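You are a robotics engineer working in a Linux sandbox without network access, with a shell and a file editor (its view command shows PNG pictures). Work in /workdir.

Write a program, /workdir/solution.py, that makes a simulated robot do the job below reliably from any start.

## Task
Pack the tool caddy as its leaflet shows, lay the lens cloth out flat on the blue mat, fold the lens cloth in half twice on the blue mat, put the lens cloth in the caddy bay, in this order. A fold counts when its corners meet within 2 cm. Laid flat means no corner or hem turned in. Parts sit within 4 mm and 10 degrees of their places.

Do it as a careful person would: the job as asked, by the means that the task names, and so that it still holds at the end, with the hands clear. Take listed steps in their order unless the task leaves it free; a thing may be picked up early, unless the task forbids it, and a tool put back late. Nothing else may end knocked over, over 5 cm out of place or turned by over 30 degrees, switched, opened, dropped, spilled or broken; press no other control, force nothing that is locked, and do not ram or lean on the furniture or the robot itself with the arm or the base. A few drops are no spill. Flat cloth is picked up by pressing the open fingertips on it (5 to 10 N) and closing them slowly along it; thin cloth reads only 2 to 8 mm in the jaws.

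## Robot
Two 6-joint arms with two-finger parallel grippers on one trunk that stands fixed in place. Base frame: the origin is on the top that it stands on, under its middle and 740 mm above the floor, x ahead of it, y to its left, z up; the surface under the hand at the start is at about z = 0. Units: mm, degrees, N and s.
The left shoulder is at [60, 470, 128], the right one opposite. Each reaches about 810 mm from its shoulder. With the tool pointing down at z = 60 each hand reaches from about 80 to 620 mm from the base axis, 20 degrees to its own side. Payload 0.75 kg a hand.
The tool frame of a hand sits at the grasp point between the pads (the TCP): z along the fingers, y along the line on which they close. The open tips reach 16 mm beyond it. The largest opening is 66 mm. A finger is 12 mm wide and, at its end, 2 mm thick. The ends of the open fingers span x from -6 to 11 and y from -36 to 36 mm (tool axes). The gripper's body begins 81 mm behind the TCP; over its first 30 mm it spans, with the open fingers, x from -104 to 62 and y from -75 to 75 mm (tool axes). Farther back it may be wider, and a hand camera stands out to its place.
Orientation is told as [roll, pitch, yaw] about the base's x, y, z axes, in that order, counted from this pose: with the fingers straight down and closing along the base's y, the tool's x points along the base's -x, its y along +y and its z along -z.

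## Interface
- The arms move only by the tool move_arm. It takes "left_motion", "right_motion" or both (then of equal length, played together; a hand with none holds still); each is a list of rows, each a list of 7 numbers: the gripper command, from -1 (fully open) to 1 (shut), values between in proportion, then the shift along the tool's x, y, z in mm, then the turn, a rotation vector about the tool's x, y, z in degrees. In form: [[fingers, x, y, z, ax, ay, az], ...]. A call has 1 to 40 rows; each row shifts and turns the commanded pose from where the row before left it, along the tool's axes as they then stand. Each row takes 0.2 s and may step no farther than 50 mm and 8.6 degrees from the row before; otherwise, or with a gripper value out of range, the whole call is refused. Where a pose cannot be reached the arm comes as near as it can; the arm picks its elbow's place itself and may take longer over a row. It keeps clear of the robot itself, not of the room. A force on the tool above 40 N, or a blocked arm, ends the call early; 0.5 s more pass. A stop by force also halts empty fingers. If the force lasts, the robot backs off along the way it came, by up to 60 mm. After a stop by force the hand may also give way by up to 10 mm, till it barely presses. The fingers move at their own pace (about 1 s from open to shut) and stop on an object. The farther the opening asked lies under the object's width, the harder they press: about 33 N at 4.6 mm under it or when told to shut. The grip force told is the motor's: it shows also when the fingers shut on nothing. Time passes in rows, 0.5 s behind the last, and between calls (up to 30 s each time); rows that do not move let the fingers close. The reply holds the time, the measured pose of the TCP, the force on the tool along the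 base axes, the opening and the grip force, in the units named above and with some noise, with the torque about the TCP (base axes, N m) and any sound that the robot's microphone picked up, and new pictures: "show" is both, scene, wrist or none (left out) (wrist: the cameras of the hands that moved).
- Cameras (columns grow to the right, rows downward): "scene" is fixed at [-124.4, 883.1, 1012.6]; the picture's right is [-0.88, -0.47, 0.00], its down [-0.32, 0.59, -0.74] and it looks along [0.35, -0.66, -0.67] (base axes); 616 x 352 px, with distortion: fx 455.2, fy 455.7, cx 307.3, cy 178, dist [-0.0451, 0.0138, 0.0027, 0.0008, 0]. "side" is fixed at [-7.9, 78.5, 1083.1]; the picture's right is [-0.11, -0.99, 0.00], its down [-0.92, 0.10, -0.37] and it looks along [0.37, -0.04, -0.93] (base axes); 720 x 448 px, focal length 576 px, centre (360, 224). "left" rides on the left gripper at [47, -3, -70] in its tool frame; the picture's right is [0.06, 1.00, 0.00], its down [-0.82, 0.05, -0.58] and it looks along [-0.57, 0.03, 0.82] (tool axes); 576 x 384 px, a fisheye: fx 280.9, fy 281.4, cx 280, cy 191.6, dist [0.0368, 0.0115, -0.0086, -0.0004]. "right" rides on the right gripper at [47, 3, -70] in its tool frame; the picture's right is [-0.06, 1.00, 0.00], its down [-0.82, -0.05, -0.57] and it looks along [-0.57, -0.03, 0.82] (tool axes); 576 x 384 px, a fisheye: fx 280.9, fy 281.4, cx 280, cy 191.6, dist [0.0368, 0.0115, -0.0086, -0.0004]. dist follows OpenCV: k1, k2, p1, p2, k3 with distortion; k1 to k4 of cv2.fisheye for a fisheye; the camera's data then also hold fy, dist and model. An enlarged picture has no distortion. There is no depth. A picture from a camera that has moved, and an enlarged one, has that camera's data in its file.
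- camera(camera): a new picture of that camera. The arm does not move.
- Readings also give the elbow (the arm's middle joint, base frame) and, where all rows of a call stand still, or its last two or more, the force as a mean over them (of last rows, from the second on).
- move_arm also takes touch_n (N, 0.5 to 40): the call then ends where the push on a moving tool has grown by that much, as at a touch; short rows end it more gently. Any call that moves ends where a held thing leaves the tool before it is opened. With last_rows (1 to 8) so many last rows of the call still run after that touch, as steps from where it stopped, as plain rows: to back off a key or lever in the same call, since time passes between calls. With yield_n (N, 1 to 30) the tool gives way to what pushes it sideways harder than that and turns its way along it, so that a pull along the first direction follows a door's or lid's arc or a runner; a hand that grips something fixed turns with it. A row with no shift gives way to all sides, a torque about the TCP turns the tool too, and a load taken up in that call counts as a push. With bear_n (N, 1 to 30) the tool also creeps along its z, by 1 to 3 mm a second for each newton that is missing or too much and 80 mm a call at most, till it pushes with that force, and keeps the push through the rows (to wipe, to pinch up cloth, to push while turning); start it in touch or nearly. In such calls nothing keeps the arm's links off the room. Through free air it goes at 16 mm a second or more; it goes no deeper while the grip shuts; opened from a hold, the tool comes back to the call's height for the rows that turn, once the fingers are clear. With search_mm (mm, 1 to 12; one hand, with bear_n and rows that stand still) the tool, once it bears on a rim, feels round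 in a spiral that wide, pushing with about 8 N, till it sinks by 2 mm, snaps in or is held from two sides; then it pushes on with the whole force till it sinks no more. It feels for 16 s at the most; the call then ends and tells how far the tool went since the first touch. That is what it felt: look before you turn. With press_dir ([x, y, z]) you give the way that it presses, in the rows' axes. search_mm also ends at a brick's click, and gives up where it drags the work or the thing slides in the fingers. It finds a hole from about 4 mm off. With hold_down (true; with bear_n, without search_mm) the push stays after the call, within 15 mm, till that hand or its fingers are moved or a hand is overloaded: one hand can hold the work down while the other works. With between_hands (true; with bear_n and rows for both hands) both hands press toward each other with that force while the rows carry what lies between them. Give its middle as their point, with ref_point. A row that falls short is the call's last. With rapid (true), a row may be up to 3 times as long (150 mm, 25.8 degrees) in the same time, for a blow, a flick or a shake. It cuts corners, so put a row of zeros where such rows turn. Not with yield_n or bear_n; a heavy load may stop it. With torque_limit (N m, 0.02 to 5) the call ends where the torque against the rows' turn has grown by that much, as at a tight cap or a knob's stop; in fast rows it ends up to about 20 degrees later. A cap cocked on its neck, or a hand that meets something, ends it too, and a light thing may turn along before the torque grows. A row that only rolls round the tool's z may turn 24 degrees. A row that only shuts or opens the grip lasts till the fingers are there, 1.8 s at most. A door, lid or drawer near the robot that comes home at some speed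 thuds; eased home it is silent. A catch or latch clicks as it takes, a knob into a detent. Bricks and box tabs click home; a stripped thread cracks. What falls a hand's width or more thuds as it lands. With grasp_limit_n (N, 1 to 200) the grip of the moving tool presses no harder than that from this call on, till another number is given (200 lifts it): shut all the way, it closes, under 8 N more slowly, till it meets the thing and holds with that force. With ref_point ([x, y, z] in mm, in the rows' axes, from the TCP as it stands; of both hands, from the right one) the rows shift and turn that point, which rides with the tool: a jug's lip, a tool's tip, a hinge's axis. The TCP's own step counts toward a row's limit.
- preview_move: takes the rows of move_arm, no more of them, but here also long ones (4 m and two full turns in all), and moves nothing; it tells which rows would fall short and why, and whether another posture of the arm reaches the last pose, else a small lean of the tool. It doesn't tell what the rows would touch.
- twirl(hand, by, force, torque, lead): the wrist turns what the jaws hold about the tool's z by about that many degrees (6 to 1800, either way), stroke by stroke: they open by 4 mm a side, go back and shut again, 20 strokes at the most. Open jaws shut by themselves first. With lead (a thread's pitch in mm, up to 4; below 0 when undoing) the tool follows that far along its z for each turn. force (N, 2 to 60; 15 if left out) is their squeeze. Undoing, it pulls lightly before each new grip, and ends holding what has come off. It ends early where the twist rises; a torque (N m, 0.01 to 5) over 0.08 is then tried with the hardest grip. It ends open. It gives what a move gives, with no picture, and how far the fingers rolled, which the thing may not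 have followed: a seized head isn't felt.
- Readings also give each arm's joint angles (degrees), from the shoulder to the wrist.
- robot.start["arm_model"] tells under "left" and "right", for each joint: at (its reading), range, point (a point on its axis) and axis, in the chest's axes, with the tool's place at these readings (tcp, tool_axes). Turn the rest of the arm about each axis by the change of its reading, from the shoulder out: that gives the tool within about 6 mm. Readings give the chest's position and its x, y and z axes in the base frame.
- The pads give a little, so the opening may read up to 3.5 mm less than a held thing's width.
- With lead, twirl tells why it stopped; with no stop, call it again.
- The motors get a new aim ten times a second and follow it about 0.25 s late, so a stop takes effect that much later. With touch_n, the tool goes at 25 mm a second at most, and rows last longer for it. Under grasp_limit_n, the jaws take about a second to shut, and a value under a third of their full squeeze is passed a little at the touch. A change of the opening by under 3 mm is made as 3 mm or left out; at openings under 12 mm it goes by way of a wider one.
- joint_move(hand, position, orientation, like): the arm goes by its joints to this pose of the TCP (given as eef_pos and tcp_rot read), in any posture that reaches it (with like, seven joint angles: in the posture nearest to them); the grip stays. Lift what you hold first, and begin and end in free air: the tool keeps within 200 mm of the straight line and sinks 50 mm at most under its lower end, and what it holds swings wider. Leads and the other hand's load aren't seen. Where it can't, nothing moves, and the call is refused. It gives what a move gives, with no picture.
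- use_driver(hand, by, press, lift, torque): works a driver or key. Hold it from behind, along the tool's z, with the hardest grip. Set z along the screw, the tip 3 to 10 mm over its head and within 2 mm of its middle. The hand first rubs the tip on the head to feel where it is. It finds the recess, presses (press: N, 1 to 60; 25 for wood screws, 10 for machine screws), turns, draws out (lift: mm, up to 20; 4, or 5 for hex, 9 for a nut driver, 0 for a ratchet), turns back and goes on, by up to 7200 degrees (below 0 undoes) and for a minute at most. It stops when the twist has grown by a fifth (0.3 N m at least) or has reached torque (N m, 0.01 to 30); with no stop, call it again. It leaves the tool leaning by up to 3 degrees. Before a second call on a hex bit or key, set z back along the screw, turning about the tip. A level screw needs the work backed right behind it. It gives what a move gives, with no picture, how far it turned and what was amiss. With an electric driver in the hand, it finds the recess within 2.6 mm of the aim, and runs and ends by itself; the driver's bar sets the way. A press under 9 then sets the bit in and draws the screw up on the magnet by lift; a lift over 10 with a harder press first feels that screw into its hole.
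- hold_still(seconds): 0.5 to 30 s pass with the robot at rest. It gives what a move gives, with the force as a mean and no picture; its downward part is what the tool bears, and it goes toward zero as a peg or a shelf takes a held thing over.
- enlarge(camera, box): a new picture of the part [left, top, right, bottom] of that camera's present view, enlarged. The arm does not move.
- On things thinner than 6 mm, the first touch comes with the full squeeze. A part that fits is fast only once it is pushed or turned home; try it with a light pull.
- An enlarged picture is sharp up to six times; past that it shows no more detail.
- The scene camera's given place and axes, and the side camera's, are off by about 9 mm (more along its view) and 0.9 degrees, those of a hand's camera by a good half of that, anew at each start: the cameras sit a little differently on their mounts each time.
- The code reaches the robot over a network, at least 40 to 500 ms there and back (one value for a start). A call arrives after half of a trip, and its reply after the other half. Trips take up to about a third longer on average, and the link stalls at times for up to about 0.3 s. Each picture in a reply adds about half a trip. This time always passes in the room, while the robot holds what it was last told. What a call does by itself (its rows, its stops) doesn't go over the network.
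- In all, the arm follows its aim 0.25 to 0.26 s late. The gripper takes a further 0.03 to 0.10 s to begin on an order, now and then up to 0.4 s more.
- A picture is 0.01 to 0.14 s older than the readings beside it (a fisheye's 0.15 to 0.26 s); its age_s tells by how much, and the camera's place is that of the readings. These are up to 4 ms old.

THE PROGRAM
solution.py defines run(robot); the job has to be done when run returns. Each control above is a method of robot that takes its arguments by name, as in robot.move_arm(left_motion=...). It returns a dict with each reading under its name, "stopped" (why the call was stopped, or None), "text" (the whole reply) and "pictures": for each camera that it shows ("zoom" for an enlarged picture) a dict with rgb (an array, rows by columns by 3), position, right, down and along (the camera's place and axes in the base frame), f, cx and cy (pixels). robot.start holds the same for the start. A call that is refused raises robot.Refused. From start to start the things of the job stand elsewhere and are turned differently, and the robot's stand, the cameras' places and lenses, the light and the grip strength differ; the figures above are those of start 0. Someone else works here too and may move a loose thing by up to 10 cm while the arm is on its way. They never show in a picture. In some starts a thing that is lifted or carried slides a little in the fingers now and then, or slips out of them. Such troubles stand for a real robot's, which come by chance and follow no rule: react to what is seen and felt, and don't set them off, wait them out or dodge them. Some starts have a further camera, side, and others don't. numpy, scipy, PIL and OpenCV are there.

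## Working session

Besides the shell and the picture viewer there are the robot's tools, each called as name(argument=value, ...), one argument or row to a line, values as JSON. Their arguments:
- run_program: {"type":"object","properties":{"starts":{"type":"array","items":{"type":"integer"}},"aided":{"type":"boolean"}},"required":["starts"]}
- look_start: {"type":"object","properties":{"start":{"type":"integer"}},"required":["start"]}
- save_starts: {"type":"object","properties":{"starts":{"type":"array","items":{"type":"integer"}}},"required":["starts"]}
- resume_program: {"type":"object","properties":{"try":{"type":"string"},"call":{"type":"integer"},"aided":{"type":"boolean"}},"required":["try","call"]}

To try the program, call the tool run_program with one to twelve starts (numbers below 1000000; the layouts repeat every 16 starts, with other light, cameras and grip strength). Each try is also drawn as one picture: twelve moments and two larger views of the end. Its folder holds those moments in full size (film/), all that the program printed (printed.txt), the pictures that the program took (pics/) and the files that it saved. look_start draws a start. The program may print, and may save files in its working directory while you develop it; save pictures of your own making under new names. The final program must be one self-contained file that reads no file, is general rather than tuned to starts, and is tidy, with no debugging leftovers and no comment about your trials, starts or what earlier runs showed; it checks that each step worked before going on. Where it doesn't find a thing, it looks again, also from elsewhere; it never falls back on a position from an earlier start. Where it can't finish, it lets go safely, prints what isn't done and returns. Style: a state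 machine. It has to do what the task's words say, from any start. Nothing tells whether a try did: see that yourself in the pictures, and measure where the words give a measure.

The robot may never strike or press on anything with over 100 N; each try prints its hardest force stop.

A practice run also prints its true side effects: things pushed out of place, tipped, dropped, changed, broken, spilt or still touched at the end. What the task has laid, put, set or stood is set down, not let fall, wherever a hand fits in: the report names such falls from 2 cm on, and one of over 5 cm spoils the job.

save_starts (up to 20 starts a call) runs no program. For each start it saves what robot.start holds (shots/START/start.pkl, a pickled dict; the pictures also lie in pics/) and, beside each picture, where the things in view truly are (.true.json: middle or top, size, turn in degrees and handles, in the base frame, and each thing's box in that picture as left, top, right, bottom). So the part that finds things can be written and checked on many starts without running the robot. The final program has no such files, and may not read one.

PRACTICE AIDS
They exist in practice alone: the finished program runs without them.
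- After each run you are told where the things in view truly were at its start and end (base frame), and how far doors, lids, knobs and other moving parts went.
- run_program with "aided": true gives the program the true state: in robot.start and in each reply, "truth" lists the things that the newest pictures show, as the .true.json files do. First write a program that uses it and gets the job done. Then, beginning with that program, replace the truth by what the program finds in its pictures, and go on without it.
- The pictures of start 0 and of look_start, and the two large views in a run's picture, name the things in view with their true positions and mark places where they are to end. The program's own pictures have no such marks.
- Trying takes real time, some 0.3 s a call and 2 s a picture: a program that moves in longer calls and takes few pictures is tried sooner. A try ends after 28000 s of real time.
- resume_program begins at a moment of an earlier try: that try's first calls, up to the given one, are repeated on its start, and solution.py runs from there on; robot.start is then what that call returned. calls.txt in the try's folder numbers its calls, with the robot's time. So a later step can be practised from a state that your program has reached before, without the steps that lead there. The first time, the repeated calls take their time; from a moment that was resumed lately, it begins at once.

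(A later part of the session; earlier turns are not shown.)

run_program(
  starts=[153,154,155,156,157,158,159,160,161,162,163,164],
  aided=true,
)

```text
start 153: the program ran to its end; ended at 1076 s after 347 calls; force stops 1, the hardest at 46 N; side effects: none; picture: runs/057_start153/film.png
truly, at the start (base frame, mm): solder pump middle [666.0, -552.0, 11.0], turned -173.0 degrees; tip pack middle [323.0, -399.0, 17.0], turned -56.0 degrees; pocket multimeter middle [221.0, -340.0, 15.0], turned -83.0 degrees; meter battery middle [703.0, -411.0, 24.0], turned 19.0 degrees; meter battery middle [469.0, -289.0, 24.0], turned 171.0 degrees; flux bottle middle [572.0, -417.0, 39.0], turned 147.0 degrees; solder spool middle [321.0, -322.0, 15.0], turned -98.0 degrees; tip cleaner middle [405.0, -302.0, 14.0], turned 167.0 degrees; wire spool middle [474.0, -343.0, 17.0], turned 62.0 degrees; wire spool middle [107.0, -250.0, 17.0], turned 90.0 degrees; lens cloth middle [342.0, -510.0, 11.0], its own corners [[214.0, -480.0, 1.0], [240.0, -589.0, 1.0], [471.0, -519.0, 1.0], [447.0, -444.0, 1.0]], 42% lying open; blue mat top [370.0, 140.0, 2.0], turned -90.0 degrees; caddy bay top [482.0, -140.0, 7.0], turned -90.0 degrees; brown mailer right back ear middle [401.0, 502.0, 2.0], turned to 0.0 degrees (shut 90.0, open 0.0); brown mailer right wall top middle [320.0, 460.0, 2.0], turned to 0.0 degrees (shut 90.0, open 0.0); brown mailer right outer wall middle [320.0, 493.0, 2.0], turned to -0.0 degrees (shut 90.0, open 0.0)
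truly, at the end (base frame, mm): solder pump middle [239.0, -117.0, 23.0], turned -89.0 degrees; tip pack middle [238.0, -216.0, 29.0], turned -90.0 degrees; pocket multimeter middle [294.0, -88.0, 27.0], turned -90.0 degrees; meter battery middle [295.0, -150.0, 36.0], turned 90.0 degrees; meter battery middle [295.0, -180.0, 36.0], turned -90.0 degrees; flux bottle middle [295.0, -218.0, 51.0], turned 177.0 degrees; solder spool middle [363.0, -64.0, 27.0], turned -68.0 degrees; tip cleaner middle [362.0, -119.0, 26.0], turned -164.0 degrees; wire spool middle [363.0, -168.0, 29.0], turned 52.0 degrees; wire spool middle [363.0, -216.0, 29.0], turned 59.0 degrees; lens cloth middle [468.0, -136.0, 13.0], its own corners [[517.0, -68.0, 8.0], [517.0, -87.0, 25.0], [512.0, -68.0, 24.0], [501.0, -60.0, 16.0]], 27% lying open; blue mat top [370.0, 140.0, 2.0], turned -90.0 degrees; caddy bay top [482.0, -140.0, 7.0], turned -90.0 degrees; brown mailer right inner wall middle [320.0, 428.0, 2.0], turned to 0.0 degrees (shut 90.0, open 0.0); brown mailer right wall top middle [320.0, 460.0, 2.0], turned to 0.0 degrees (shut 90.0, open 0.0); brown mailer right outer wall middle [320.0, 493.0, 2.0], turned to -0.0 degrees (shut 90.0, open 0.0)
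truly, parts that move: brown mailer right back ear turns from 90 (shut) to 0 (open) degrees: 0 at the start, 0 to 0 on the way, 0 at the end; brown mailer right wall top turns from 90 (shut) to 0 (open) degrees: 0 at the start, 0 to 0 on the way, 0 at the end; brown mailer right outer wall turns from 90 (shut) to 0 (open) degrees: -0 at the start, -0 to -0 on the way, -0 at the end; brown mailer right inner wall turns from 90 (shut) to 0 (open) degrees: 0 at the start, 0 to 0 on the way, 0 at the end
{'tip cleaner': 3, 'turn over': 2} 1075

start 154: the program ran to its end; ended at 983 s after 316 calls; force stops 0; side effects: none; picture: runs/057_start154/film.png
truly, at the start (base frame, mm): solder pump middle [454.0, -391.0, 11.0], turned -110.0 degrees; tip pack middle [676.0, -612.0, 17.0], turned -11.0 degrees; pocket multimeter middle [246.0, -396.0, 15.0], turned -95.0 degrees; meter battery middle [545.0, -490.0, 24.0], turned -90.0 degrees; meter battery middle [504.0, -570.0, 24.0], turned 35.0 degrees; flux bottle middle [529.0, -356.0, 39.0], turned 111.0 degrees; solder spool middle [171.0, -322.0, 15.0], turned -121.0 degrees; tip cleaner middle [320.0, -366.0, 14.0], turned -164.0 degrees; wire spool middle [383.0, -432.0, 17.0], turned -123.0 degrees; wire spool middle [643.0, -500.0, 17.0], turned -51.0 degrees; lens cloth middle [322.0, -588.0, 11.0], its own corners [[198.0, -543.0, 1.0], [211.0, -655.0, 1.0], [449.0, -612.0, 1.0], [433.0, -534.0, 1.0]], 42% lying open; blue mat top [370.0, 90.0, 2.0], turned -90.0 degrees; caddy bay top [482.0, -190.0, 7.0], turned -90.0 degrees; brown mailer right back ear middle [402.0, 451.0, 2.0], turned to 0.0 degrees (shut 90.0, open 0.0); brown mailer right outer wall middle [320.0, 442.0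, 2.0], turned to -0.0 degrees (shut 90.0, open 0.0); brown mailer right lid wing middle [485.0, 462.0, 2.0], turned to 0.0 degrees (shut 90.0, open 0.0)
truly, at the end (base frame, mm): solder pump middle [238.0, -168.0, 23.0], turned -90.0 degrees; tip pack middle [239.0, -268.0, 29.0], turned 90.0 degrees; pocket multimeter middle [295.0, -137.0, 27.0], turned -90.0 degrees; meter battery middle [294.0, -231.0, 36.0], turned -90.0 degrees; meter battery middle [293.0, -200.0, 36.0], turned 90.0 degrees; flux bottle middle [295.0, -268.0, 51.0], turned 140.0 degrees; solder spool middle [361.0, -115.0, 27.0], turned -132.0 degrees; tip cleaner middle [361.0, -169.0, 26.0], turned -134.0 degrees; wire spool middle [362.0, -219.0, 29.0], turned -73.0 degrees; wire spool middle [362.0, -267.0, 29.0], turned -21.0 degrees; lens cloth middle [483.0, -192.0, 12.0], its own corners [[540.0, -148.0, 8.0], [538.0, -142.0, 24.0], [559.0, -137.0, 14.0], [541.0, -141.0, 11.0]], 29% lying open; blue mat top [370.0, 90.0, 2.0], turned -90.0 degrees; caddy bay top [482.0, -190.0, 7.0], turned -90.0 degrees; brown mailer right outer wall middle [320.0, 442.0, 2.0], turned to -0.0 degrees (shut 90.0, open 0.0); brown mailer right wall top middle [320.0, 410.0, 2.0], turned to 0.0 degrees (shut 90.0, open 0.0); brown mailer right inner wall middle [320.0, 378.0, 2.0], turned to 0.0 degrees (shut 90.0, open 0.0)
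truly, parts that move: brown mailer right back ear turns from 90 (shut) to 0 (open) degrees: 0 at the start, 0 to 0 on the way, 0 at the end; brown mailer right outer wall turns from 90 (shut) to 0 (open) degrees: -0 at the start, -0 to -0 on the way, -0 at the end; brown mailer right lid wing turns from 90 (shut) to 0 (open) degrees: 0 at the start, 0 to 0 on the way, 0 at the end; brown mailer right wall top turns from 90 (shut) to 0 (open) degrees: 0 at the start, 0 to 0 on the way, 0 at the end; brown mailer right inner wall turns from 90 (shut) to 0 (open) degrees: 0 at the start, 0 to 0 on the way, 0 at the end
{} 982

start 155: the program ran to its end; ended at 1107 s after 392 calls; force stops 0; side effects: none; picture: runs/057_start155/film.png
truly, at the start (base frame, mm): solder pump middle [515.0, -421.0, 11.0], turned -103.0 degrees; tip pack middle [507.0, -288.0, 17.0], turned 39.0 degrees; pocket multimeter middle [235.0, -405.0, 15.0], turned -176.0 degrees; meter battery middle [461.0, -546.0, 24.0], turned 19.0 degrees; meter battery middle [436.0, -306.0, 24.0], turned -179.0 degrees; flux bottle middle [627.0, -496.0, 39.0], turned 161.0 degrees; solder spool middle [362.0, -303.0, 15.0], turned 58.0 degrees; tip cleaner middle [427.0, -408.0, 14.0], turned -114.0 degrees; wire spool middle [698.0, -419.0, 17.0], turned 56.0 degrees; wire spool middle [146.0, -327.0, 17.0], turned 158.0 degrees; lens cloth middle [325.0, -490.0, 11.0], its own corners [[203.0, -441.0, 1.0], [212.0, -554.0, 1.0], [451.0, -521.0, 1.0], [439.0, -444.0, 1.0]], 42% lying open; blue mat top [370.0, 140.0, 2.0], turned -90.0 degrees; caddy bay top [482.0, -140.0, 7.0], turned -90.0 degrees; brown mailer right back ear middle [402.0, 501.0, 2.0], turned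 to 0.0 degrees (shut 90.0, open 0.0); brown mailer right wall top middle [320.0, 460.0, 2.0], turned to 0.0 degrees (shut 90.0, open 0.0); brown mailer right outer wall middle [320.0, 492.0, 2.0], turned to -0.0 degrees (shut 90.0, open 0.0)
truly, at the end (base frame, mm): solder pump middle [239.0, -118.0, 23.0], turned -90.0 degrees; tip pack middle [239.0, -216.0, 29.0], turned 90.0 degrees; pocket multimeter middle [295.0, -87.0, 27.0], turned -90.0 degrees; meter battery middle [294.0, -180.0, 36.0], turned 90.0 degrees; meter battery middle [294.0, -149.0, 36.0], turned -90.0 degrees; flux bottle middle [295.0, -218.0, 51.0], turned -150.0 degrees; solder spool middle [363.0, -64.0, 27.0], turned 88.0 degrees; tip cleaner middle [362.0, -118.0, 26.0], turned -105.0 degrees; wire spool middle [363.0, -168.0, 29.0], turned 105.0 degrees; wire spool middle [363.0, -218.0, 29.0], turned 148.0 degrees; lens cloth middle [471.0, -138.0, 12.0], its own corners [[519.0, -65.0, 17.0], [514.0, -90.0, 9.0], [517.0, -89.0, 10.0], [514.0, -65.0, 22.0]], 28% lying open; blue mat top [370.0, 140.0, 2.0], turned -90.0 degrees; caddy bay top [482.0, -140.0, 7.0], turned -90.0 degrees; brown mailer right inner wall middle [320.0, 428.0, 2.0], turned to 0.0 degrees (shut 90.0, open 0.0); brown mailer right wall top middle [320.0, 460.0, 2.0], turned to 0.0 degrees (shut 90.0, open 0.0); brown mailer right outer wall middle [320.0, 492.0, 2.0], turned to -0.0 degrees (shut 90.0, open 0.0)
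truly, parts that move: brown mailer right back ear turns from 90 (shut) to 0 (open) degrees: 0 at the start, 0 to 0 on the way, 0 at the end; brown mailer right wall top turns from 90 (shut) to 0 (open) degrees: 0 at the start, 0 to 0 on the way, 0 at the end; brown mailer right outer wall turns from 90 (shut) to 0 (open) degrees: -0 at the start, -0 to -0 on the way, -0 at the end; brown mailer right inner wall turns from 90 (shut) to 0 (open) degrees: 0 at the start, 0 to 0 on the way, 0 at the end
{'turn over': 2, 'fold twice': 2} 1107

start 156: the program ran to its end; ended at 958 s after 313 calls; force stops 0; side effects: none; picture: runs/057_start156/film.png
truly, at the start (base frame, mm): solder pump middle [542.0, -578.0, 11.0], turned 16.0 degrees; tip pack middle [547.0, -420.0, 17.0], turned 83.0 degrees; pocket multimeter middle [87.0, -278.0, 15.0], turned 59.0 degrees; meter battery middle [470.0, -421.0, 24.0], turned -86.0 degrees; meter battery middle [501.0, -354.0, 24.0], turned 104.0 degrees; flux bottle middle [258.0, -342.0, 39.0], turned -131.0 degrees; solder spool middle [408.0, -321.0, 15.0], turned 68.0 degrees; tip cleaner middle [233.0, -406.0, 14.0], turned -5.0 degrees; wire spool middle [524.0, -304.0, 17.0], turned 17.0 degrees; wire spool middle [327.0, -391.0, 17.0], turned -122.0 degrees; lens cloth middle [300.0, -511.0, 12.0], its own corners [[175.0, -471.0, 1.0], [192.0, -582.0, 1.0], [428.0, -531.0, 1.0], [410.0, -453.0, 1.0]], 42% lying open; blue mat top [370.0, 140.0, 2.0], turned -90.0 degrees; caddy bay top [482.0, -140.0, 7.0], turned -90.0 degrees; brown mailer right back ear middle [401.0, 502.0, 2.0], turned to 0.0 degrees (shut 90.0, open 0.0); brown mailer right wall top middle [320.0, 460.0, 2.0],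 turned to 0.0 degrees (shut 90.0, open 0.0); brown mailer right outer wall middle [320.0, 493.0, 2.0], turned to -0.0 degrees (shut 90.0, open 0.0)
truly, at the end (base frame, mm): solder pump middle [239.0, -118.0, 23.0], turned -90.0 degrees; tip pack middle [240.0, -216.0, 29.0], turned 90.0 degrees; pocket multimeter middle [295.0, -87.0, 27.0], turned -90.0 degrees; meter battery middle [293.0, -181.0, 36.0], turned -90.0 degrees; meter battery middle [295.0, -149.0, 36.0], turned 90.0 degrees; flux bottle middle [295.0, -218.0, 51.0], turned -122.0 degrees; solder spool middle [361.0, -65.0, 27.0], turned 98.0 degrees; tip cleaner middle [363.0, -118.0, 26.0], turned 25.0 degrees; wire spool middle [362.0, -169.0, 29.0], turned 47.0 degrees; wire spool middle [363.0, -216.0, 29.0], turned -97.0 degrees; lens cloth middle [475.0, -144.0, 12.0], its own corners [[534.0, -81.0, 15.0], [524.0, -95.0, 16.0], [524.0, -82.0, 17.0], [527.0, -81.0, 18.0]], 26% lying open; blue mat top [370.0, 140.0, 2.0], turned -90.0 degrees; caddy bay top [482.0, -140.0, 7.0], turned -90.0 degrees; brown mailer right inner wall middle [320.0, 428.0, 2.0], turned to 0.0 degrees (shut 90.0, open 0.0); brown mailer right wall top middle [320.0, 460.0, 2.0], turned to 0.0 degrees (shut 90.0, open 0.0); brown mailer right outer wall middle [320.0, 493.0, 2.0], turned to -0.0 degrees (shut 90.0, open 0.0)
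truly, parts that move: brown mailer right back ear turns from 90 (shut) to 0 (open) degrees: 0 at the start, 0 to 0 on the way, 0 at the end; brown mailer right wall top turns from 90 (shut) to 0 (open) degrees: 0 at the start, 0 to 0 on the way, 0 at the end; brown mailer right outer wall turns from 90 (shut) to 0 (open) degrees: -0 at the start, -0 to -0 on the way, -0 at the end; brown mailer right inner wall turns from 90 (shut) to 0 (open) degrees: 0 at the start, 0 to 0 on the way, 0 at the end
{'lift': 3, 'free hem': 2} 958

start 157: the program ran to its end; ended at 1022 s after 340 calls; force stops 0; side effects: none; picture: runs/057_start157/film.png
truly, at the start (base frame, mm): solder pump middle [306.0, -391.0, 11.0], turned -167.0 degrees; tip pack middle [590.0, -460.0, 17.0], turned 45.0 degrees; pocket multimeter middle [135.0, -301.0, 15.0], turned -106.0 degrees; meter battery middle [492.0, -474.0, 24.0], turned -98.0 degrees; meter battery middle [478.0, -556.0, 24.0], turned 100.0 degrees; flux bottle middle [468.0, -330.0, 39.0], turned -45.0 degrees; solder spool middle [303.0, -312.0, 15.0], turned -129.0 degrees; tip cleaner middle [470.0, -399.0, 14.0], turned -158.0 degrees; wire spool middle [542.0, -550.0, 17.0], turned 160.0 degrees; wire spool middle [397.0, -315.0, 17.0], turned 171.0 degrees; lens cloth middle [301.0, -526.0, 11.0], its own corners [[181.0, -470.0, 1.0], [186.0, -584.0, 1.0], [426.0, -559.0, 1.0], [417.0, -482.0, 1.0]], 42% lying open; blue mat top [370.0, 140.0, 2.0], turned -90.0 degrees; caddy bay top [482.0, -140.0, 7.0], turned -90.0 degrees; brown mailer right back ear middle [401.0, 502.0, 2.0], turned to 0.0 degrees (shut 90.0, open 0.0); brown mailer right wall top middle [320.0, 460.0, 2.0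], turned to 0.0 degrees (shut 90.0, open 0.0); brown mailer right outer wall middle [320.0, 493.0, 2.0], turned to -0.0 degrees (shut 90.0, open 0.0)
truly, at the end (base frame, mm): solder pump middle [238.0, -118.0, 23.0], turned -90.0 degrees; tip pack middle [238.0, -218.0, 29.0], turned 90.0 degrees; pocket multimeter middle [294.0, -89.0, 27.0], turned -90.0 degrees; meter battery middle [294.0, -181.0, 36.0], turned -91.0 degrees; meter battery middle [295.0, -149.0, 36.0], turned 90.0 degrees; flux bottle middle [295.0, -218.0, 51.0], turned -15.0 degrees; solder spool middle [361.0, -66.0, 27.0], turned -116.0 degrees; tip cleaner middle [363.0, -118.0, 26.0], turned -108.0 degrees; wire spool middle [363.0, -168.0, 29.0], turned -149.0 degrees; wire spool middle [362.0, -216.0, 29.0], turned -178.0 degrees; lens cloth middle [465.0, -142.0, 14.0], its own corners [[517.0, -77.0, 8.0], [518.0, -91.0, 27.0], [513.0, -80.0, 19.0], [511.0, -75.0, 15.0]], 25% lying open; blue mat top [370.0, 140.0, 2.0], turned -90.0 degrees; caddy bay top [482.0, -140.0, 7.0], turned -90.0 degrees; brown mailer right inner wall middle [320.0, 428.0, 2.0], turned to 0.0 degrees (shut 90.0, open 0.0); brown mailer right wall top middle [320.0, 460.0, 2.0], turned to 0.0 degrees (shut 90.0, open 0.0); brown mailer right outer wall middle [320.0, 493.0, 2.0], turned to -0.0 degrees (shut 90.0, open 0.0)
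truly, parts that move: brown mailer right back ear turns from 90 (shut) to 0 (open) degrees: 0 at the start, 0 to 0 on the way, 0 at the end; brown mailer right wall top turns from 90 (shut) to 0 (open) degrees: 0 at the start, 0 to 0 on the way, 0 at the end; brown mailer right outer wall turns from 90 (shut) to 0 (open) degrees: -0 at the start, -0 to -0 on the way, -0 at the end; brown mailer right inner wall turns from 90 (shut) to 0 (open) degrees: 0 at the start, 0 to 0 on the way, 0 at the end
{'survey': 3, 'solder spool': 3} 1021

start 158: the program ran to its end; ended at 897 s after 238 calls; force stops 0; side effects: none; picture: runs/057_start158/film.png
truly, at the start (base frame, mm): solder pump middle [496.0, -362.0, 11.0], turned -86.0 degrees; tip pack middle [363.0, -299.0, 17.0], turned 78.0 degrees; pocket multimeter middle [131.0, -189.0, 15.0], turned -59.0 degrees; meter battery middle [634.0, -433.0, 24.0], turned -83.0 degrees; meter battery middle [579.0, -488.0, 24.0], turned -126.0 degrees; flux bottle middle [416.0, -305.0, 39.0], turned 49.0 degrees; solder spool middle [164.0, -296.0, 15.0], turned -92.0 degrees; tip cleaner middle [393.0, -405.0, 14.0], turned -141.0 degrees; wire spool middle [554.0, -356.0, 17.0], turned -2.0 degrees; wire spool middle [642.0, -568.0, 17.0], turned 12.0 degrees; lens cloth middle [301.0, -527.0, 11.0], its own corners [[187.0, -462.0, 1.0], [182.0, -575.0, 1.0], [423.0, -572.0, 1.0], [420.0, -494.0, 1.0]], 42% lying open; blue mat top [370.0, 140.0, 2.0], turned -90.0 degrees; caddy bay top [482.0, -140.0, 7.0], turned -90.0 degrees; tool caddy middle [392.0, -140.0, 14.0], turned -90.0 degrees; relay box middle [270.0, 345.0, 11.0], turned -90.0 degrees; diode box middle [380.0, 345.0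, 11.0], turned -86.0 degrees
truly, at the end (base frame, mm): solder pump middle [493.0, -362.0, 11.0], turned -86.0 degrees; tip pack middle [363.0, -299.0, 17.0], turned 78.0 degrees; pocket multimeter middle [131.0, -189.0, 15.0], turned -59.0 degrees; meter battery middle [294.0, -181.0, 36.0], turned -90.0 degrees; meter battery middle [544.0, -338.0, 13.0], turned -95.0 degrees; flux bottle middle [295.0, -218.0, 51.0], turned 78.0 degrees; solder spool middle [363.0, -64.0, 27.0], turned -97.0 degrees; tip cleaner middle [362.0, -119.0, 26.0], turned -112.0 degrees; wire spool middle [362.0, -168.0, 29.0], turned 67.0 degrees; wire spool middle [362.0, -218.0, 29.0], turned 62.0 degrees; lens cloth middle [301.0, -527.0, 11.0], its own corners [[187.0, -462.0, 1.0], [182.0, -575.0, 1.0], [423.0, -572.0, 1.0], [420.0, -494.0, 1.0]], 42% lying open; blue mat top [370.0, 140.0, 2.0], turned -90.0 degrees; caddy bay top [482.0, -140.0, 7.0], turned -90.0 degrees; brown mailer right inner wall middle [320.0, 428.0, 2.0], turned to 0.0 degrees (shut 90.0, open 0.0); brown mailer right wall top middle [320.0, 460.0, 2.0], turned to 0.0 degrees (shut 90.0, open 0.0); brown mailer right outer wall middle [320.0, 492.0, 2.0], turned to -0.0 degrees (shut 90.0, open 0.0)
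truly, parts that move: brown mailer right inner wall turns from 90 (shut) to 0 (open) degrees: 0 at the start, 0 to 0 on the way, 0 at the end; brown mailer right wall top turns from 90 (shut) to 0 (open) degrees: 0 at the start, 0 to 0 on the way, 0 at the end; brown mailer right outer wall turns from 90 (shut) to 0 (open) degrees: -0 at the start, -0 to -0 on the way, -0 at the end
FAILED a part for the caddy cannot be found
FAILED the cloth's hem is out of reach
{'survey': 9, 'right battery': 7, 'left battery': 2} 896

start 159: the program ran to its end; ended at 1140 s after 347 calls; force stops 0; side effects: none; picture: runs/057_start159/film.png
truly, at the start (base frame, mm): solder pump middle [483.0, -425.0, 11.0], turned 87.0 degrees; tip pack middle [420.0, -367.0, 17.0], turned -88.0 degrees; pocket multimeter middle [269.0, -393.0, 15.0], turned 170.0 degrees; meter battery middle [558.0, -426.0, 24.0], turned 104.0 degrees; meter battery middle [578.0, -537.0, 24.0], turned 144.0 degrees; flux bottle middle [309.0, -314.0, 39.0], turned 110.0 degrees; solder spool middle [180.0, -410.0, 15.0], turned -86.0 degrees; tip cleaner middle [43.0, -196.0, 14.0], turned -36.0 degrees; wire spool middle [431.0, -304.0, 17.0], turned -90.0 degrees; wire spool middle [355.0, -380.0, 17.0], turned -19.0 degrees; lens cloth middle [325.0, -490.0, 11.0], its own corners [[203.0, -441.0, 1.0], [212.0, -554.0, 1.0], [451.0, -521.0, 1.0], [439.0, -444.0, 1.0]], 42% lying open; blue mat top [370.0, 140.0, 2.0], turned -90.0 degrees; caddy bay top [482.0, -140.0, 7.0], turned -90.0 degrees; tool caddy middle [392.0, -140.0, 14.0], turned -90.0 degrees; relay box middle [270.0, 345.0, 11.0], turned -90.0 degrees; diode box middle [380.0, 345.0, 11.0], turned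 -86.0 degrees
truly, at the end (base frame, mm): solder pump middle [240.0, -116.0, 23.0], turned -90.0 degrees; tip pack middle [239.0, -217.0, 29.0], turned -90.0 degrees; pocket multimeter middle [294.0, -89.0, 27.0], turned -90.0 degrees; meter battery middle [294.0, -181.0, 36.0], turned 89.0 degrees; meter battery middle [294.0, -150.0, 36.0], turned -90.0 degrees; flux bottle middle [294.0, -219.0, 51.0], turned 121.0 degrees; solder spool middle [363.0, -65.0, 27.0], turned -78.0 degrees; tip cleaner middle [361.0, -120.0, 26.0], turned -78.0 degrees; wire spool middle [361.0, -170.0, 29.0], turned -60.0 degrees; wire spool middle [361.0, -218.0, 29.0], turned 11.0 degrees; lens cloth middle [473.0, -143.0, 12.0], its own corners [[529.0, -77.0, 8.0], [526.0, -90.0, 23.0], [523.0, -79.0, 12.0], [522.0, -77.0, 11.0]], 26% lying open; blue mat top [370.0, 140.0, 2.0], turned -90.0 degrees; caddy bay top [482.0, -140.0, 7.0], turned -90.0 degrees; brown mailer right inner wall middle [320.0, 428.0, 2.0], turned to 0.0 degrees (shut 90.0, open 0.0); brown mailer right wall top middle [320.0, 460.0, 2.0], turned to 0.0 degrees (shut 90.0, open 0.0); relay box middle [270.0, 345.0, 11.0], turned -90.0 degrees
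truly, parts that move: brown mailer right inner wall turns from 90 (shut) to 0 (open) degrees: 0 at the start, 0 to 0 on the way, 0 at the end; brown mailer right wall top turns from 90 (shut) to 0 (open) degrees: 0 at the start, 0 to 0 on the way, 0 at the end; brown mailer right outer wall turns from 90 (shut) to 0 (open) degrees: -0 at the start, -0 to -0 on the way, -0 at the end
{'solder spool': 2} 1140

start 160: the program ran to its end; ended at 1224 s after 433 calls; force stops 0; side effects: none; picture: runs/057_start160/film.png
truly, at the start (base frame, mm): solder pump middle [511.0, -397.0, 11.0], turned 91.0 degrees; tip pack middle [489.0, -263.0, 17.0], turned 170.0 degrees; pocket multimeter middle [224.0, -276.0, 15.0], turned -86.0 degrees; meter battery middle [436.0, -285.0, 24.0], turned -5.0 degrees; meter battery middle [322.0, -268.0, 24.0], turned 44.0 degrees; flux bottle middle [621.0, -467.0, 39.0], turned 178.0 degrees; solder spool middle [91.0, -232.0, 15.0], turned -4.0 degrees; tip cleaner middle [152.0, -346.0, 14.0], turned 83.0 degrees; wire spool middle [394.0, -521.0, 17.0], turned -64.0 degrees; wire spool middle [548.0, -254.0, 17.0], turned -142.0 degrees; lens cloth middle [325.0, -440.0, 11.0], its own corners [[203.0, -391.0, 1.0], [212.0, -503.0, 1.0], [451.0, -471.0, 1.0], [439.0, -393.0, 1.0]], 42% lying open; blue mat top [370.0, 190.0, 2.0], turned -90.0 degrees; caddy bay top [482.0, -90.0, 7.0], turned -90.0 degrees; diode box middle [380.0, 395.0, 11.0], turned -86.0 degrees; brown mailer right inner wall middle [320.0, 478.0, 2.0], turned to 0.0 degrees (shut 90.0, open 0.0); brown mailer right back ear middle [401.0, 552.0, 2.0], turned to 0.0 degrees (shut 90.0, open 0.0)
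truly, at the end (base frame, mm): solder pump middle [239.0, -70.0, 24.0], turned -90.0 degrees; tip pack middle [239.0, -167.0, 29.0], turned 90.0 degrees; pocket multimeter middle [294.0, -39.0, 27.0], turned -90.0 degrees; meter battery middle [295.0, -130.0, 36.0], turned 90.0 degrees; meter battery middle [295.0, -101.0, 36.0], turned 90.0 degrees; flux bottle middle [295.0, -168.0, 51.0], turned -132.0 degrees; solder spool middle [362.0, -15.0, 27.0], turned -34.0 degrees; tip cleaner middle [362.0, -70.0, 26.0], turned 73.0 degrees; wire spool middle [361.0, -119.0, 29.0], turned -15.0 degrees; wire spool middle [363.0, -166.0, 29.0], turned -151.0 degrees; lens cloth middle [465.0, -93.0, 12.0], its own corners [[516.0, -29.0, 25.0], [503.0, -29.0, 8.0], [512.0, -35.0, 10.0], [505.0, -30.0, 25.0]], 25% lying open; blue mat top [370.0, 190.0, 2.0], turned -90.0 degrees; caddy bay top [482.0, -90.0, 7.0], turned -90.0 degrees; relay box middle [270.0, 395.0, 11.0], turned -90.0 degrees; brown mailer right inner wall middle [320.0, 478.0, 2.0], turned to 0.0 degrees (shut 90.0, open 0.0); diode box middle [380.0, 395.0, 11.0], turned -86.0 degrees
truly, parts that move: brown mailer right inner wall turns from 90 (shut) to 0 (open) degrees: 0 at the start, 0 to 0 on the way, 0 at the end; brown mailer right back ear turns from 90 (shut) to 0 (open) degrees: 0 at the start, 0 to 0 on the way, 0 at the end
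{'black spool': 2, 'tip pack': 2, 'turn over': 2, 'fold once': 2, 'fold twice': 2} 1224

start 161: the program ran to its end; ended at 1060 s after 354 calls; force stops 0; side effects: none; picture: runs/057_start161/film.png
truly, at the start (base frame, mm): solder pump middle [423.0, -408.0, 11.0], turned -97.0 degrees; tip pack middle [538.0, -457.0, 17.0], turned 162.0 degrees; pocket multimeter middle [241.0, -380.0, 15.0], turned -46.0 degrees; meter battery middle [639.0, -443.0, 24.0], turned -21.0 degrees; meter battery middle [577.0, -504.0, 24.0], turned -34.0 degrees; flux bottle middle [545.0, -391.0, 39.0], turned -72.0 degrees; solder spool middle [342.0, -369.0, 15.0], turned 3.0 degrees; tip cleaner middle [347.0, -437.0, 14.0], turned 28.0 degrees; wire spool middle [484.0, -615.0, 17.0], turned 62.0 degrees; wire spool middle [668.0, -599.0, 17.0], turned -53.0 degrees; lens cloth middle [302.0, -583.0, 9.0], its own corners [[179.0, -535.0, 1.0], [191.0, -646.0, 1.0], [429.0, -610.0, 1.0], [415.0, -529.0, 1.0]], 42% lying open; blue mat top [370.0, 90.0, 2.0], turned -90.0 degrees; caddy bay top [482.0, -190.0, 7.0], turned -90.0 degrees; brown mailer right back ear middle [401.0, 452.0, 2.0], turned to 0.0 degrees (shut 90.0, open 0.0); brown mailer right outer wall middle [320.0, 443.0, 2.0], turned to -0.0 degrees (shut 90.0, open 0.0); brown mailer right lid wing middle [485.0, 462.0, 2.0], turned to 0.0 degrees (shut 90.0, open 0.0)
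truly, at the end (base frame, mm): solder pump middle [239.0, -167.0, 23.0], turned -90.0 degrees; tip pack middle [238.0, -268.0, 29.0], turned -90.0 degrees; pocket multimeter middle [293.0, -138.0, 27.0], turned -90.0 degrees; meter battery middle [294.0, -201.0, 36.0], turned 90.0 degrees; meter battery middle [294.0, -231.0, 36.0], turned 89.0 degrees; flux bottle middle [295.0, -268.0, 51.0], turned -62.0 degrees; solder spool middle [362.0, -114.0, 27.0], turned -8.0 degrees; tip cleaner middle [361.0, -169.0, 26.0], turned 57.0 degrees; wire spool middle [361.0, -219.0, 29.0], turned 133.0 degrees; wire spool middle [362.0, -267.0, 29.0], turned -2.0 degrees; lens cloth middle [484.0, -181.0, 12.0], its own corners [[551.0, -138.0, 8.0], [542.0, -148.0, 32.0], [548.0, -126.0, 22.0], [547.0, -135.0, 10.0]], 28% lying open; blue mat top [370.0, 90.0, 2.0], turned -90.0 degrees; caddy bay top [482.0, -190.0, 7.0], turned -90.0 degrees; brown mailer right outer wall middle [320.0, 443.0, 2.0], turned to -0.0 degrees (shut 90.0, open 0.0); brown mailer right wall top middle [320.0, 410.0, 2.0], turned to 0.0 degrees (shut 90.0, open 0.0); brown mailer right inner wall middle [320.0, 378.0, 2.0], turned to 0.0 degrees (shut 90.0, open 0.0)
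truly, parts that move: brown mailer right back ear turns from 90 (shut) to 0 (open) degrees: 0 at the start, 0 to 0 on the way, 0 at the end; brown mailer right outer wall turns from 90 (shut) to 0 (open) degrees: -0 at the start, -0 to -0 on the way, -0 at the end; brown mailer right lid wing turns from 90 (shut) to 0 (open) degrees: 0 at the start, 0 to 0 on the way, 0 at the end; brown mailer right wall top turns from 90 (shut) to 0 (open) degrees: 0 at the start, 0 to 0 on the way, 0 at the end; brown mailer right inner wall turns from 90 (shut) to 0 (open) degrees: 0 at the start, 0 to 0 on the way, 0 at the end
{'solder spool': 2, 'fold twice': 2} 1060

start 162: the program ran to its end; ended at 1059 s after 332 calls; force stops 0; side effects: none; picture: runs/057_start162/film.png
truly, at the start (base frame, mm): solder pump middle [673.0, -513.0, 11.0], turned -151.0 degrees; tip pack middle [537.0, -615.0, 17.0], turned -52.0 degrees; pocket multimeter middle [336.0, -388.0, 15.0], turned -175.0 degrees; meter battery middle [278.0, -460.0, 24.0], turned -153.0 degrees; meter battery middle [532.0, -348.0, 24.0], turned -49.0 degrees; flux bottle middle [455.0, -381.0, 39.0], turned 19.0 degrees; solder spool middle [510.0, -482.0, 15.0], turned 141.0 degrees; tip cleaner middle [68.0, -244.0, 14.0], turned 169.0 degrees; wire spool middle [421.0, -461.0, 17.0], turned 30.0 degrees; wire spool middle [499.0, -559.0, 17.0], turned -15.0 degrees; lens cloth middle [309.0, -583.0, 11.0], its own corners [[191.0, -524.0, 1.0], [191.0, -637.0, 1.0], [432.0, -622.0, 1.0], [426.0, -541.0, 1.0]], 42% lying open; blue mat top [370.0, 90.0, 2.0], turned -90.0 degrees; caddy bay top [482.0, -190.0, 7.0], turned -90.0 degrees; brown mailer right back ear middle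 [401.0, 452.0, 2.0], turned to 0.0 degrees (shut 90.0, open 0.0); brown mailer right outer wall middle [320.0, 443.0, 2.0], turned to -0.0 degrees (shut 90.0, open 0.0); brown mailer right lid wing middle [485.0, 462.0, 2.0], turned to 0.0 degrees (shut 90.0, open 0.0)
truly, at the end (base frame, mm): solder pump middle [238.0, -167.0, 23.0], turned -90.0 degrees; tip pack middle [239.0, -268.0, 29.0], turned -90.0 degrees; pocket multimeter middle [293.0, -139.0, 27.0], turned -90.0 degrees; meter battery middle [293.0, -232.0, 36.0], turned -90.0 degrees; meter battery middle [294.0, -201.0, 36.0], turned -90.0 degrees; flux bottle middle [295.0, -269.0, 51.0], turned 49.0 degrees; solder spool middle [361.0, -116.0, 27.0], turned -169.0 degrees; tip cleaner middle [361.0, -170.0, 26.0], turned 119.0 degrees; wire spool middle [362.0, -219.0, 29.0], turned 59.0 degrees; wire spool middle [363.0, -267.0, 29.0], turned 15.0 degrees; lens cloth middle [488.0, -189.0, 13.0], its own corners [[556.0, -141.0, 13.0], [540.0, -139.0, 23.0], [556.0, -142.0, 16.0], [552.0, -144.0, 15.0]], 25% lying open; blue mat top [370.0, 90.0, 2.0], turned -90.0 degrees; caddy bay top [482.0, -190.0, 7.0], turned -90.0 degrees; brown mailer right outer wall middle [320.0, 443.0, 2.0], turned to -0.0 degrees (shut 90.0, open 0.0); brown mailer right wall top middle [320.0, 410.0, 2.0], turned to 0.0 degrees (shut 90.0, open 0.0); brown mailer right front ear middle [238.0, 451.0, 2.0], turned to -0.0 degrees (shut 90.0, open 0.0)
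truly, parts that move: brown mailer right back ear turns from 90 (shut) to 0 (open) degrees: 0 at the start, 0 to 0 on the way, 0 at the end; brown mailer right outer wall turns from 90 (shut) to 0 (open) degrees: -0 at the start, -0 to -0 on the way, -0 at the end; brown mailer right lid wing turns from 90 (shut) to 0 (open) degrees: 0 at the start, 0 to 0 on the way, 0 at the end; brown mailer right wall top turns from 90 (shut) to 0 (open) degrees: 0 at the start, 0 to 0 on the way, 0 at the end; brown mailer right inner wall turns from 90 (shut) to 0 (open) degrees: 0 at the start, 0 to 0 on the way, 0 at the end; brown mailer right front ear turns from 90 (shut) to 0 (open) degrees: -0 at the start, -0 to -0 on the way, -0 at the end
{'fold twice': 2} 1059

start 163: the program ran to its end; ended at 986 s after 353 calls; force stops 0; side effects: none; picture: runs/057_start163/film.png
truly, at the start (base frame, mm): solder pump middle [458.0, -351.0, 11.0], turned -91.0 degrees; tip pack middle [428.0, -565.0, 17.0], turned 172.0 degrees; pocket multimeter middle [121.0, -300.0, 15.0], turned -65.0 degrees; meter battery middle [501.0, -455.0, 24.0], turned 43.0 degrees; meter battery middle [531.0, -319.0, 24.0], turned -20.0 degrees; flux bottle middle [398.0, -382.0, 39.0], turned 126.0 degrees; solder spool middle [323.0, -344.0, 15.0], turned 113.0 degrees; tip cleaner middle [507.0, -389.0, 14.0], turned 89.0 degrees; wire spool middle [353.0, -282.0, 17.0], turned -88.0 degrees; wire spool middle [652.0, -392.0, 17.0], turned 71.0 degrees; lens cloth middle [330.0, -523.0, 12.0], its own corners [[204.0, -484.0, 1.0], [224.0, -597.0, 1.0], [458.0, -540.0, 1.0], [439.0, -465.0, 1.0]], 42% lying open; blue mat top [370.0, 140.0, 2.0], turned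 -90.0 degrees; caddy bay top [482.0, -140.0, 7.0], turned -90.0 degrees; tool caddy middle [392.0, -140.0, 14.0], turned -90.0 degrees; relay box middle [270.0, 345.0, 11.0], turned -90.0 degrees; diode box middle [380.0, 345.0, 11.0], turned -86.0 degrees
truly, at the end (base frame, mm): solder pump middle [239.0, -119.0, 24.0], turned -90.0 degrees; tip pack middle [239.0, -217.0, 29.0], turned -90.0 degrees; pocket multimeter middle [293.0, -89.0, 27.0], turned -90.0 degrees; meter battery middle [294.0, -181.0, 36.0], turned 90.0 degrees; meter battery middle [295.0, -149.0, 36.0], turned 90.0 degrees; flux bottle middle [293.0, -220.0, 51.0], turned 156.0 degrees; solder spool middle [361.0, -66.0, 27.0], turned 144.0 degrees; tip cleaner middle [361.0, -120.0, 26.0], turned -141.0 degrees; wire spool middle [361.0, -168.0, 29.0], turned -57.0 degrees; wire spool middle [361.0, -218.0, 29.0], turned 101.0 degrees; lens cloth middle [481.0, -141.0, 12.0], its own corners [[537.0, -78.0, 9.0], [531.0, -78.0, 23.0], [530.0, -74.0, 16.0], [532.0, -88.0, 9.0]], 26% lying open; blue mat top [370.0, 140.0, 2.0], turned -90.0 degrees; caddy bay top [482.0, -140.0, 7.0], turned -90.0 degrees; brown mailer right inner wall middle [320.0, 428.0, 2.0], turned to 0.0 degrees (shut 90.0, open 0.0); brown mailer right wall top middle [320.0, 460.0, 2.0], turned to 0.0 degrees (shut 90.0, open 0.0); brown mailer right outer wall middle [320.0, 493.0, 2.0], turned to -0.0 degrees (shut 90.0, open 0.0)
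truly, parts that move: brown mailer right inner wall turns from 90 (shut) to 0 (open) degrees: 0 at the start, 0 to 0 on the way, 0 at the end; brown mailer right wall top turns from 90 (shut) to 0 (open) degrees: 0 at the start, 0 to 0 on the way, 0 at the end; brown mailer right outer wall turns from 90 (shut) to 0 (open) degrees: -0 at the start, -0 to -0 on the way, -0 at the end
{} 986

start 164: the program ran to its end; ended at 1083 s after 351 calls; force stops 0; side effects: none; picture: runs/057_start164/film.png
truly, at the start (base frame, mm): solder pump middle [493.0, -336.0, 11.0], turned -108.0 degrees; tip pack middle [681.0, -432.0, 17.0], turned -110.0 degrees; pocket multimeter middle [138.0, -254.0, 15.0], turned 172.0 degrees; meter battery middle [424.0, -335.0, 24.0], turned 77.0 degrees; meter battery middle [664.0, -505.0, 24.0], turned 47.0 degrees; flux bottle middle [621.0, -559.0, 39.0], turned -159.0 degrees; solder spool middle [341.0, -307.0, 15.0], turned -98.0 degrees; tip cleaner middle [235.0, -310.0, 14.0], turned 118.0 degrees; wire spool middle [517.0, -540.0, 17.0], turned -167.0 degrees; wire spool middle [473.0, -474.0, 17.0], turned -99.0 degrees; lens cloth middle [300.0, -533.0, 11.0], its own corners [[177.0, -484.0, 1.0], [188.0, -598.0, 1.0], [426.0, -559.0, 1.0], [413.0, -481.0, 1.0]], 42% lying open; blue mat top [370.0, 140.0, 2.0], turned -90.0 degrees; caddy bay top [482.0, -140.0, 7.0], turned -90.0 degrees; brown mailer right back ear middle [401.0, 502.0, 2.0], turned to 0.0 degrees (shut 90.0, open 0.0); brown mailer right wall top middle [320.0, 460.0, 2.0], turned to 0.0 degrees (shut 90.0, open 0.0); brown mailer right outer wall middle [320.0, 493.0, 2.0], turned to -0.0 degrees (shut 90.0, open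 0.0)
truly, at the end (base frame, mm): solder pump middle [239.0, -117.0, 23.0], turned -91.0 degrees; tip pack middle [240.0, -216.0, 29.0], turned -90.0 degrees; pocket multimeter middle [294.0, -87.0, 27.0], turned -90.0 degrees; meter battery middle [294.0, -182.0, 36.0], turned 90.0 degrees; meter battery middle [294.0, -150.0, 36.0], turned 90.0 degrees; flux bottle middle [293.0, -220.0, 51.0], turned -108.0 degrees; solder spool middle [361.0, -65.0, 27.0], turned -68.0 degrees; tip cleaner middle [362.0, -120.0, 26.0], turned 129.0 degrees; wire spool middle [362.0, -169.0, 29.0], turned -97.0 degrees; wire spool middle [361.0, -218.0, 29.0], turned -49.0 degrees; lens cloth middle [474.0, -135.0, 11.0], its own corners [[527.0, -73.0, 9.0], [533.0, -100.0, 18.0], [530.0, -75.0, 18.0], [536.0, -69.0, 17.0]], 29% lying open; blue mat top [370.0, 140.0, 2.0], turned -90.0 degrees; caddy bay top [482.0, -140.0, 7.0], turned -90.0 degrees; brown mailer right inner wall middle [320.0, 428.0, 2.0], turned to 0.0 degrees (shut 90.0, open 0.0); brown mailer right wall top middle [320.0, 460.0, 2.0], turned to 0.0 degrees (shut 90.0, open 0.0); brown mailer right outer wall middle [320.0, 493.0, 2.0], turned to -0.0 degrees (shut 90.0, open 0.0)
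truly, parts that move: brown mailer right back ear turns from 90 (shut) to 0 (open) degrees: 0 at the start, 0 to 0 on the way, 0 at the end; brown mailer right wall top turns from 90 (shut) to 0 (open) degrees: 0 at the start, 0 to 0 on the way, 0 at the end; brown mailer right outer wall turns from 90 (shut) to 0 (open) degrees: -0 at the start, -0 to -0 on the way, -0 at the end; brown mailer right inner wall turns from 90 (shut) to 0 (open) degrees: 0 at the start, 0 to 0 on the way, 0 at the end
{'tip pack': 2, 'fold twice': 2} 1082
```

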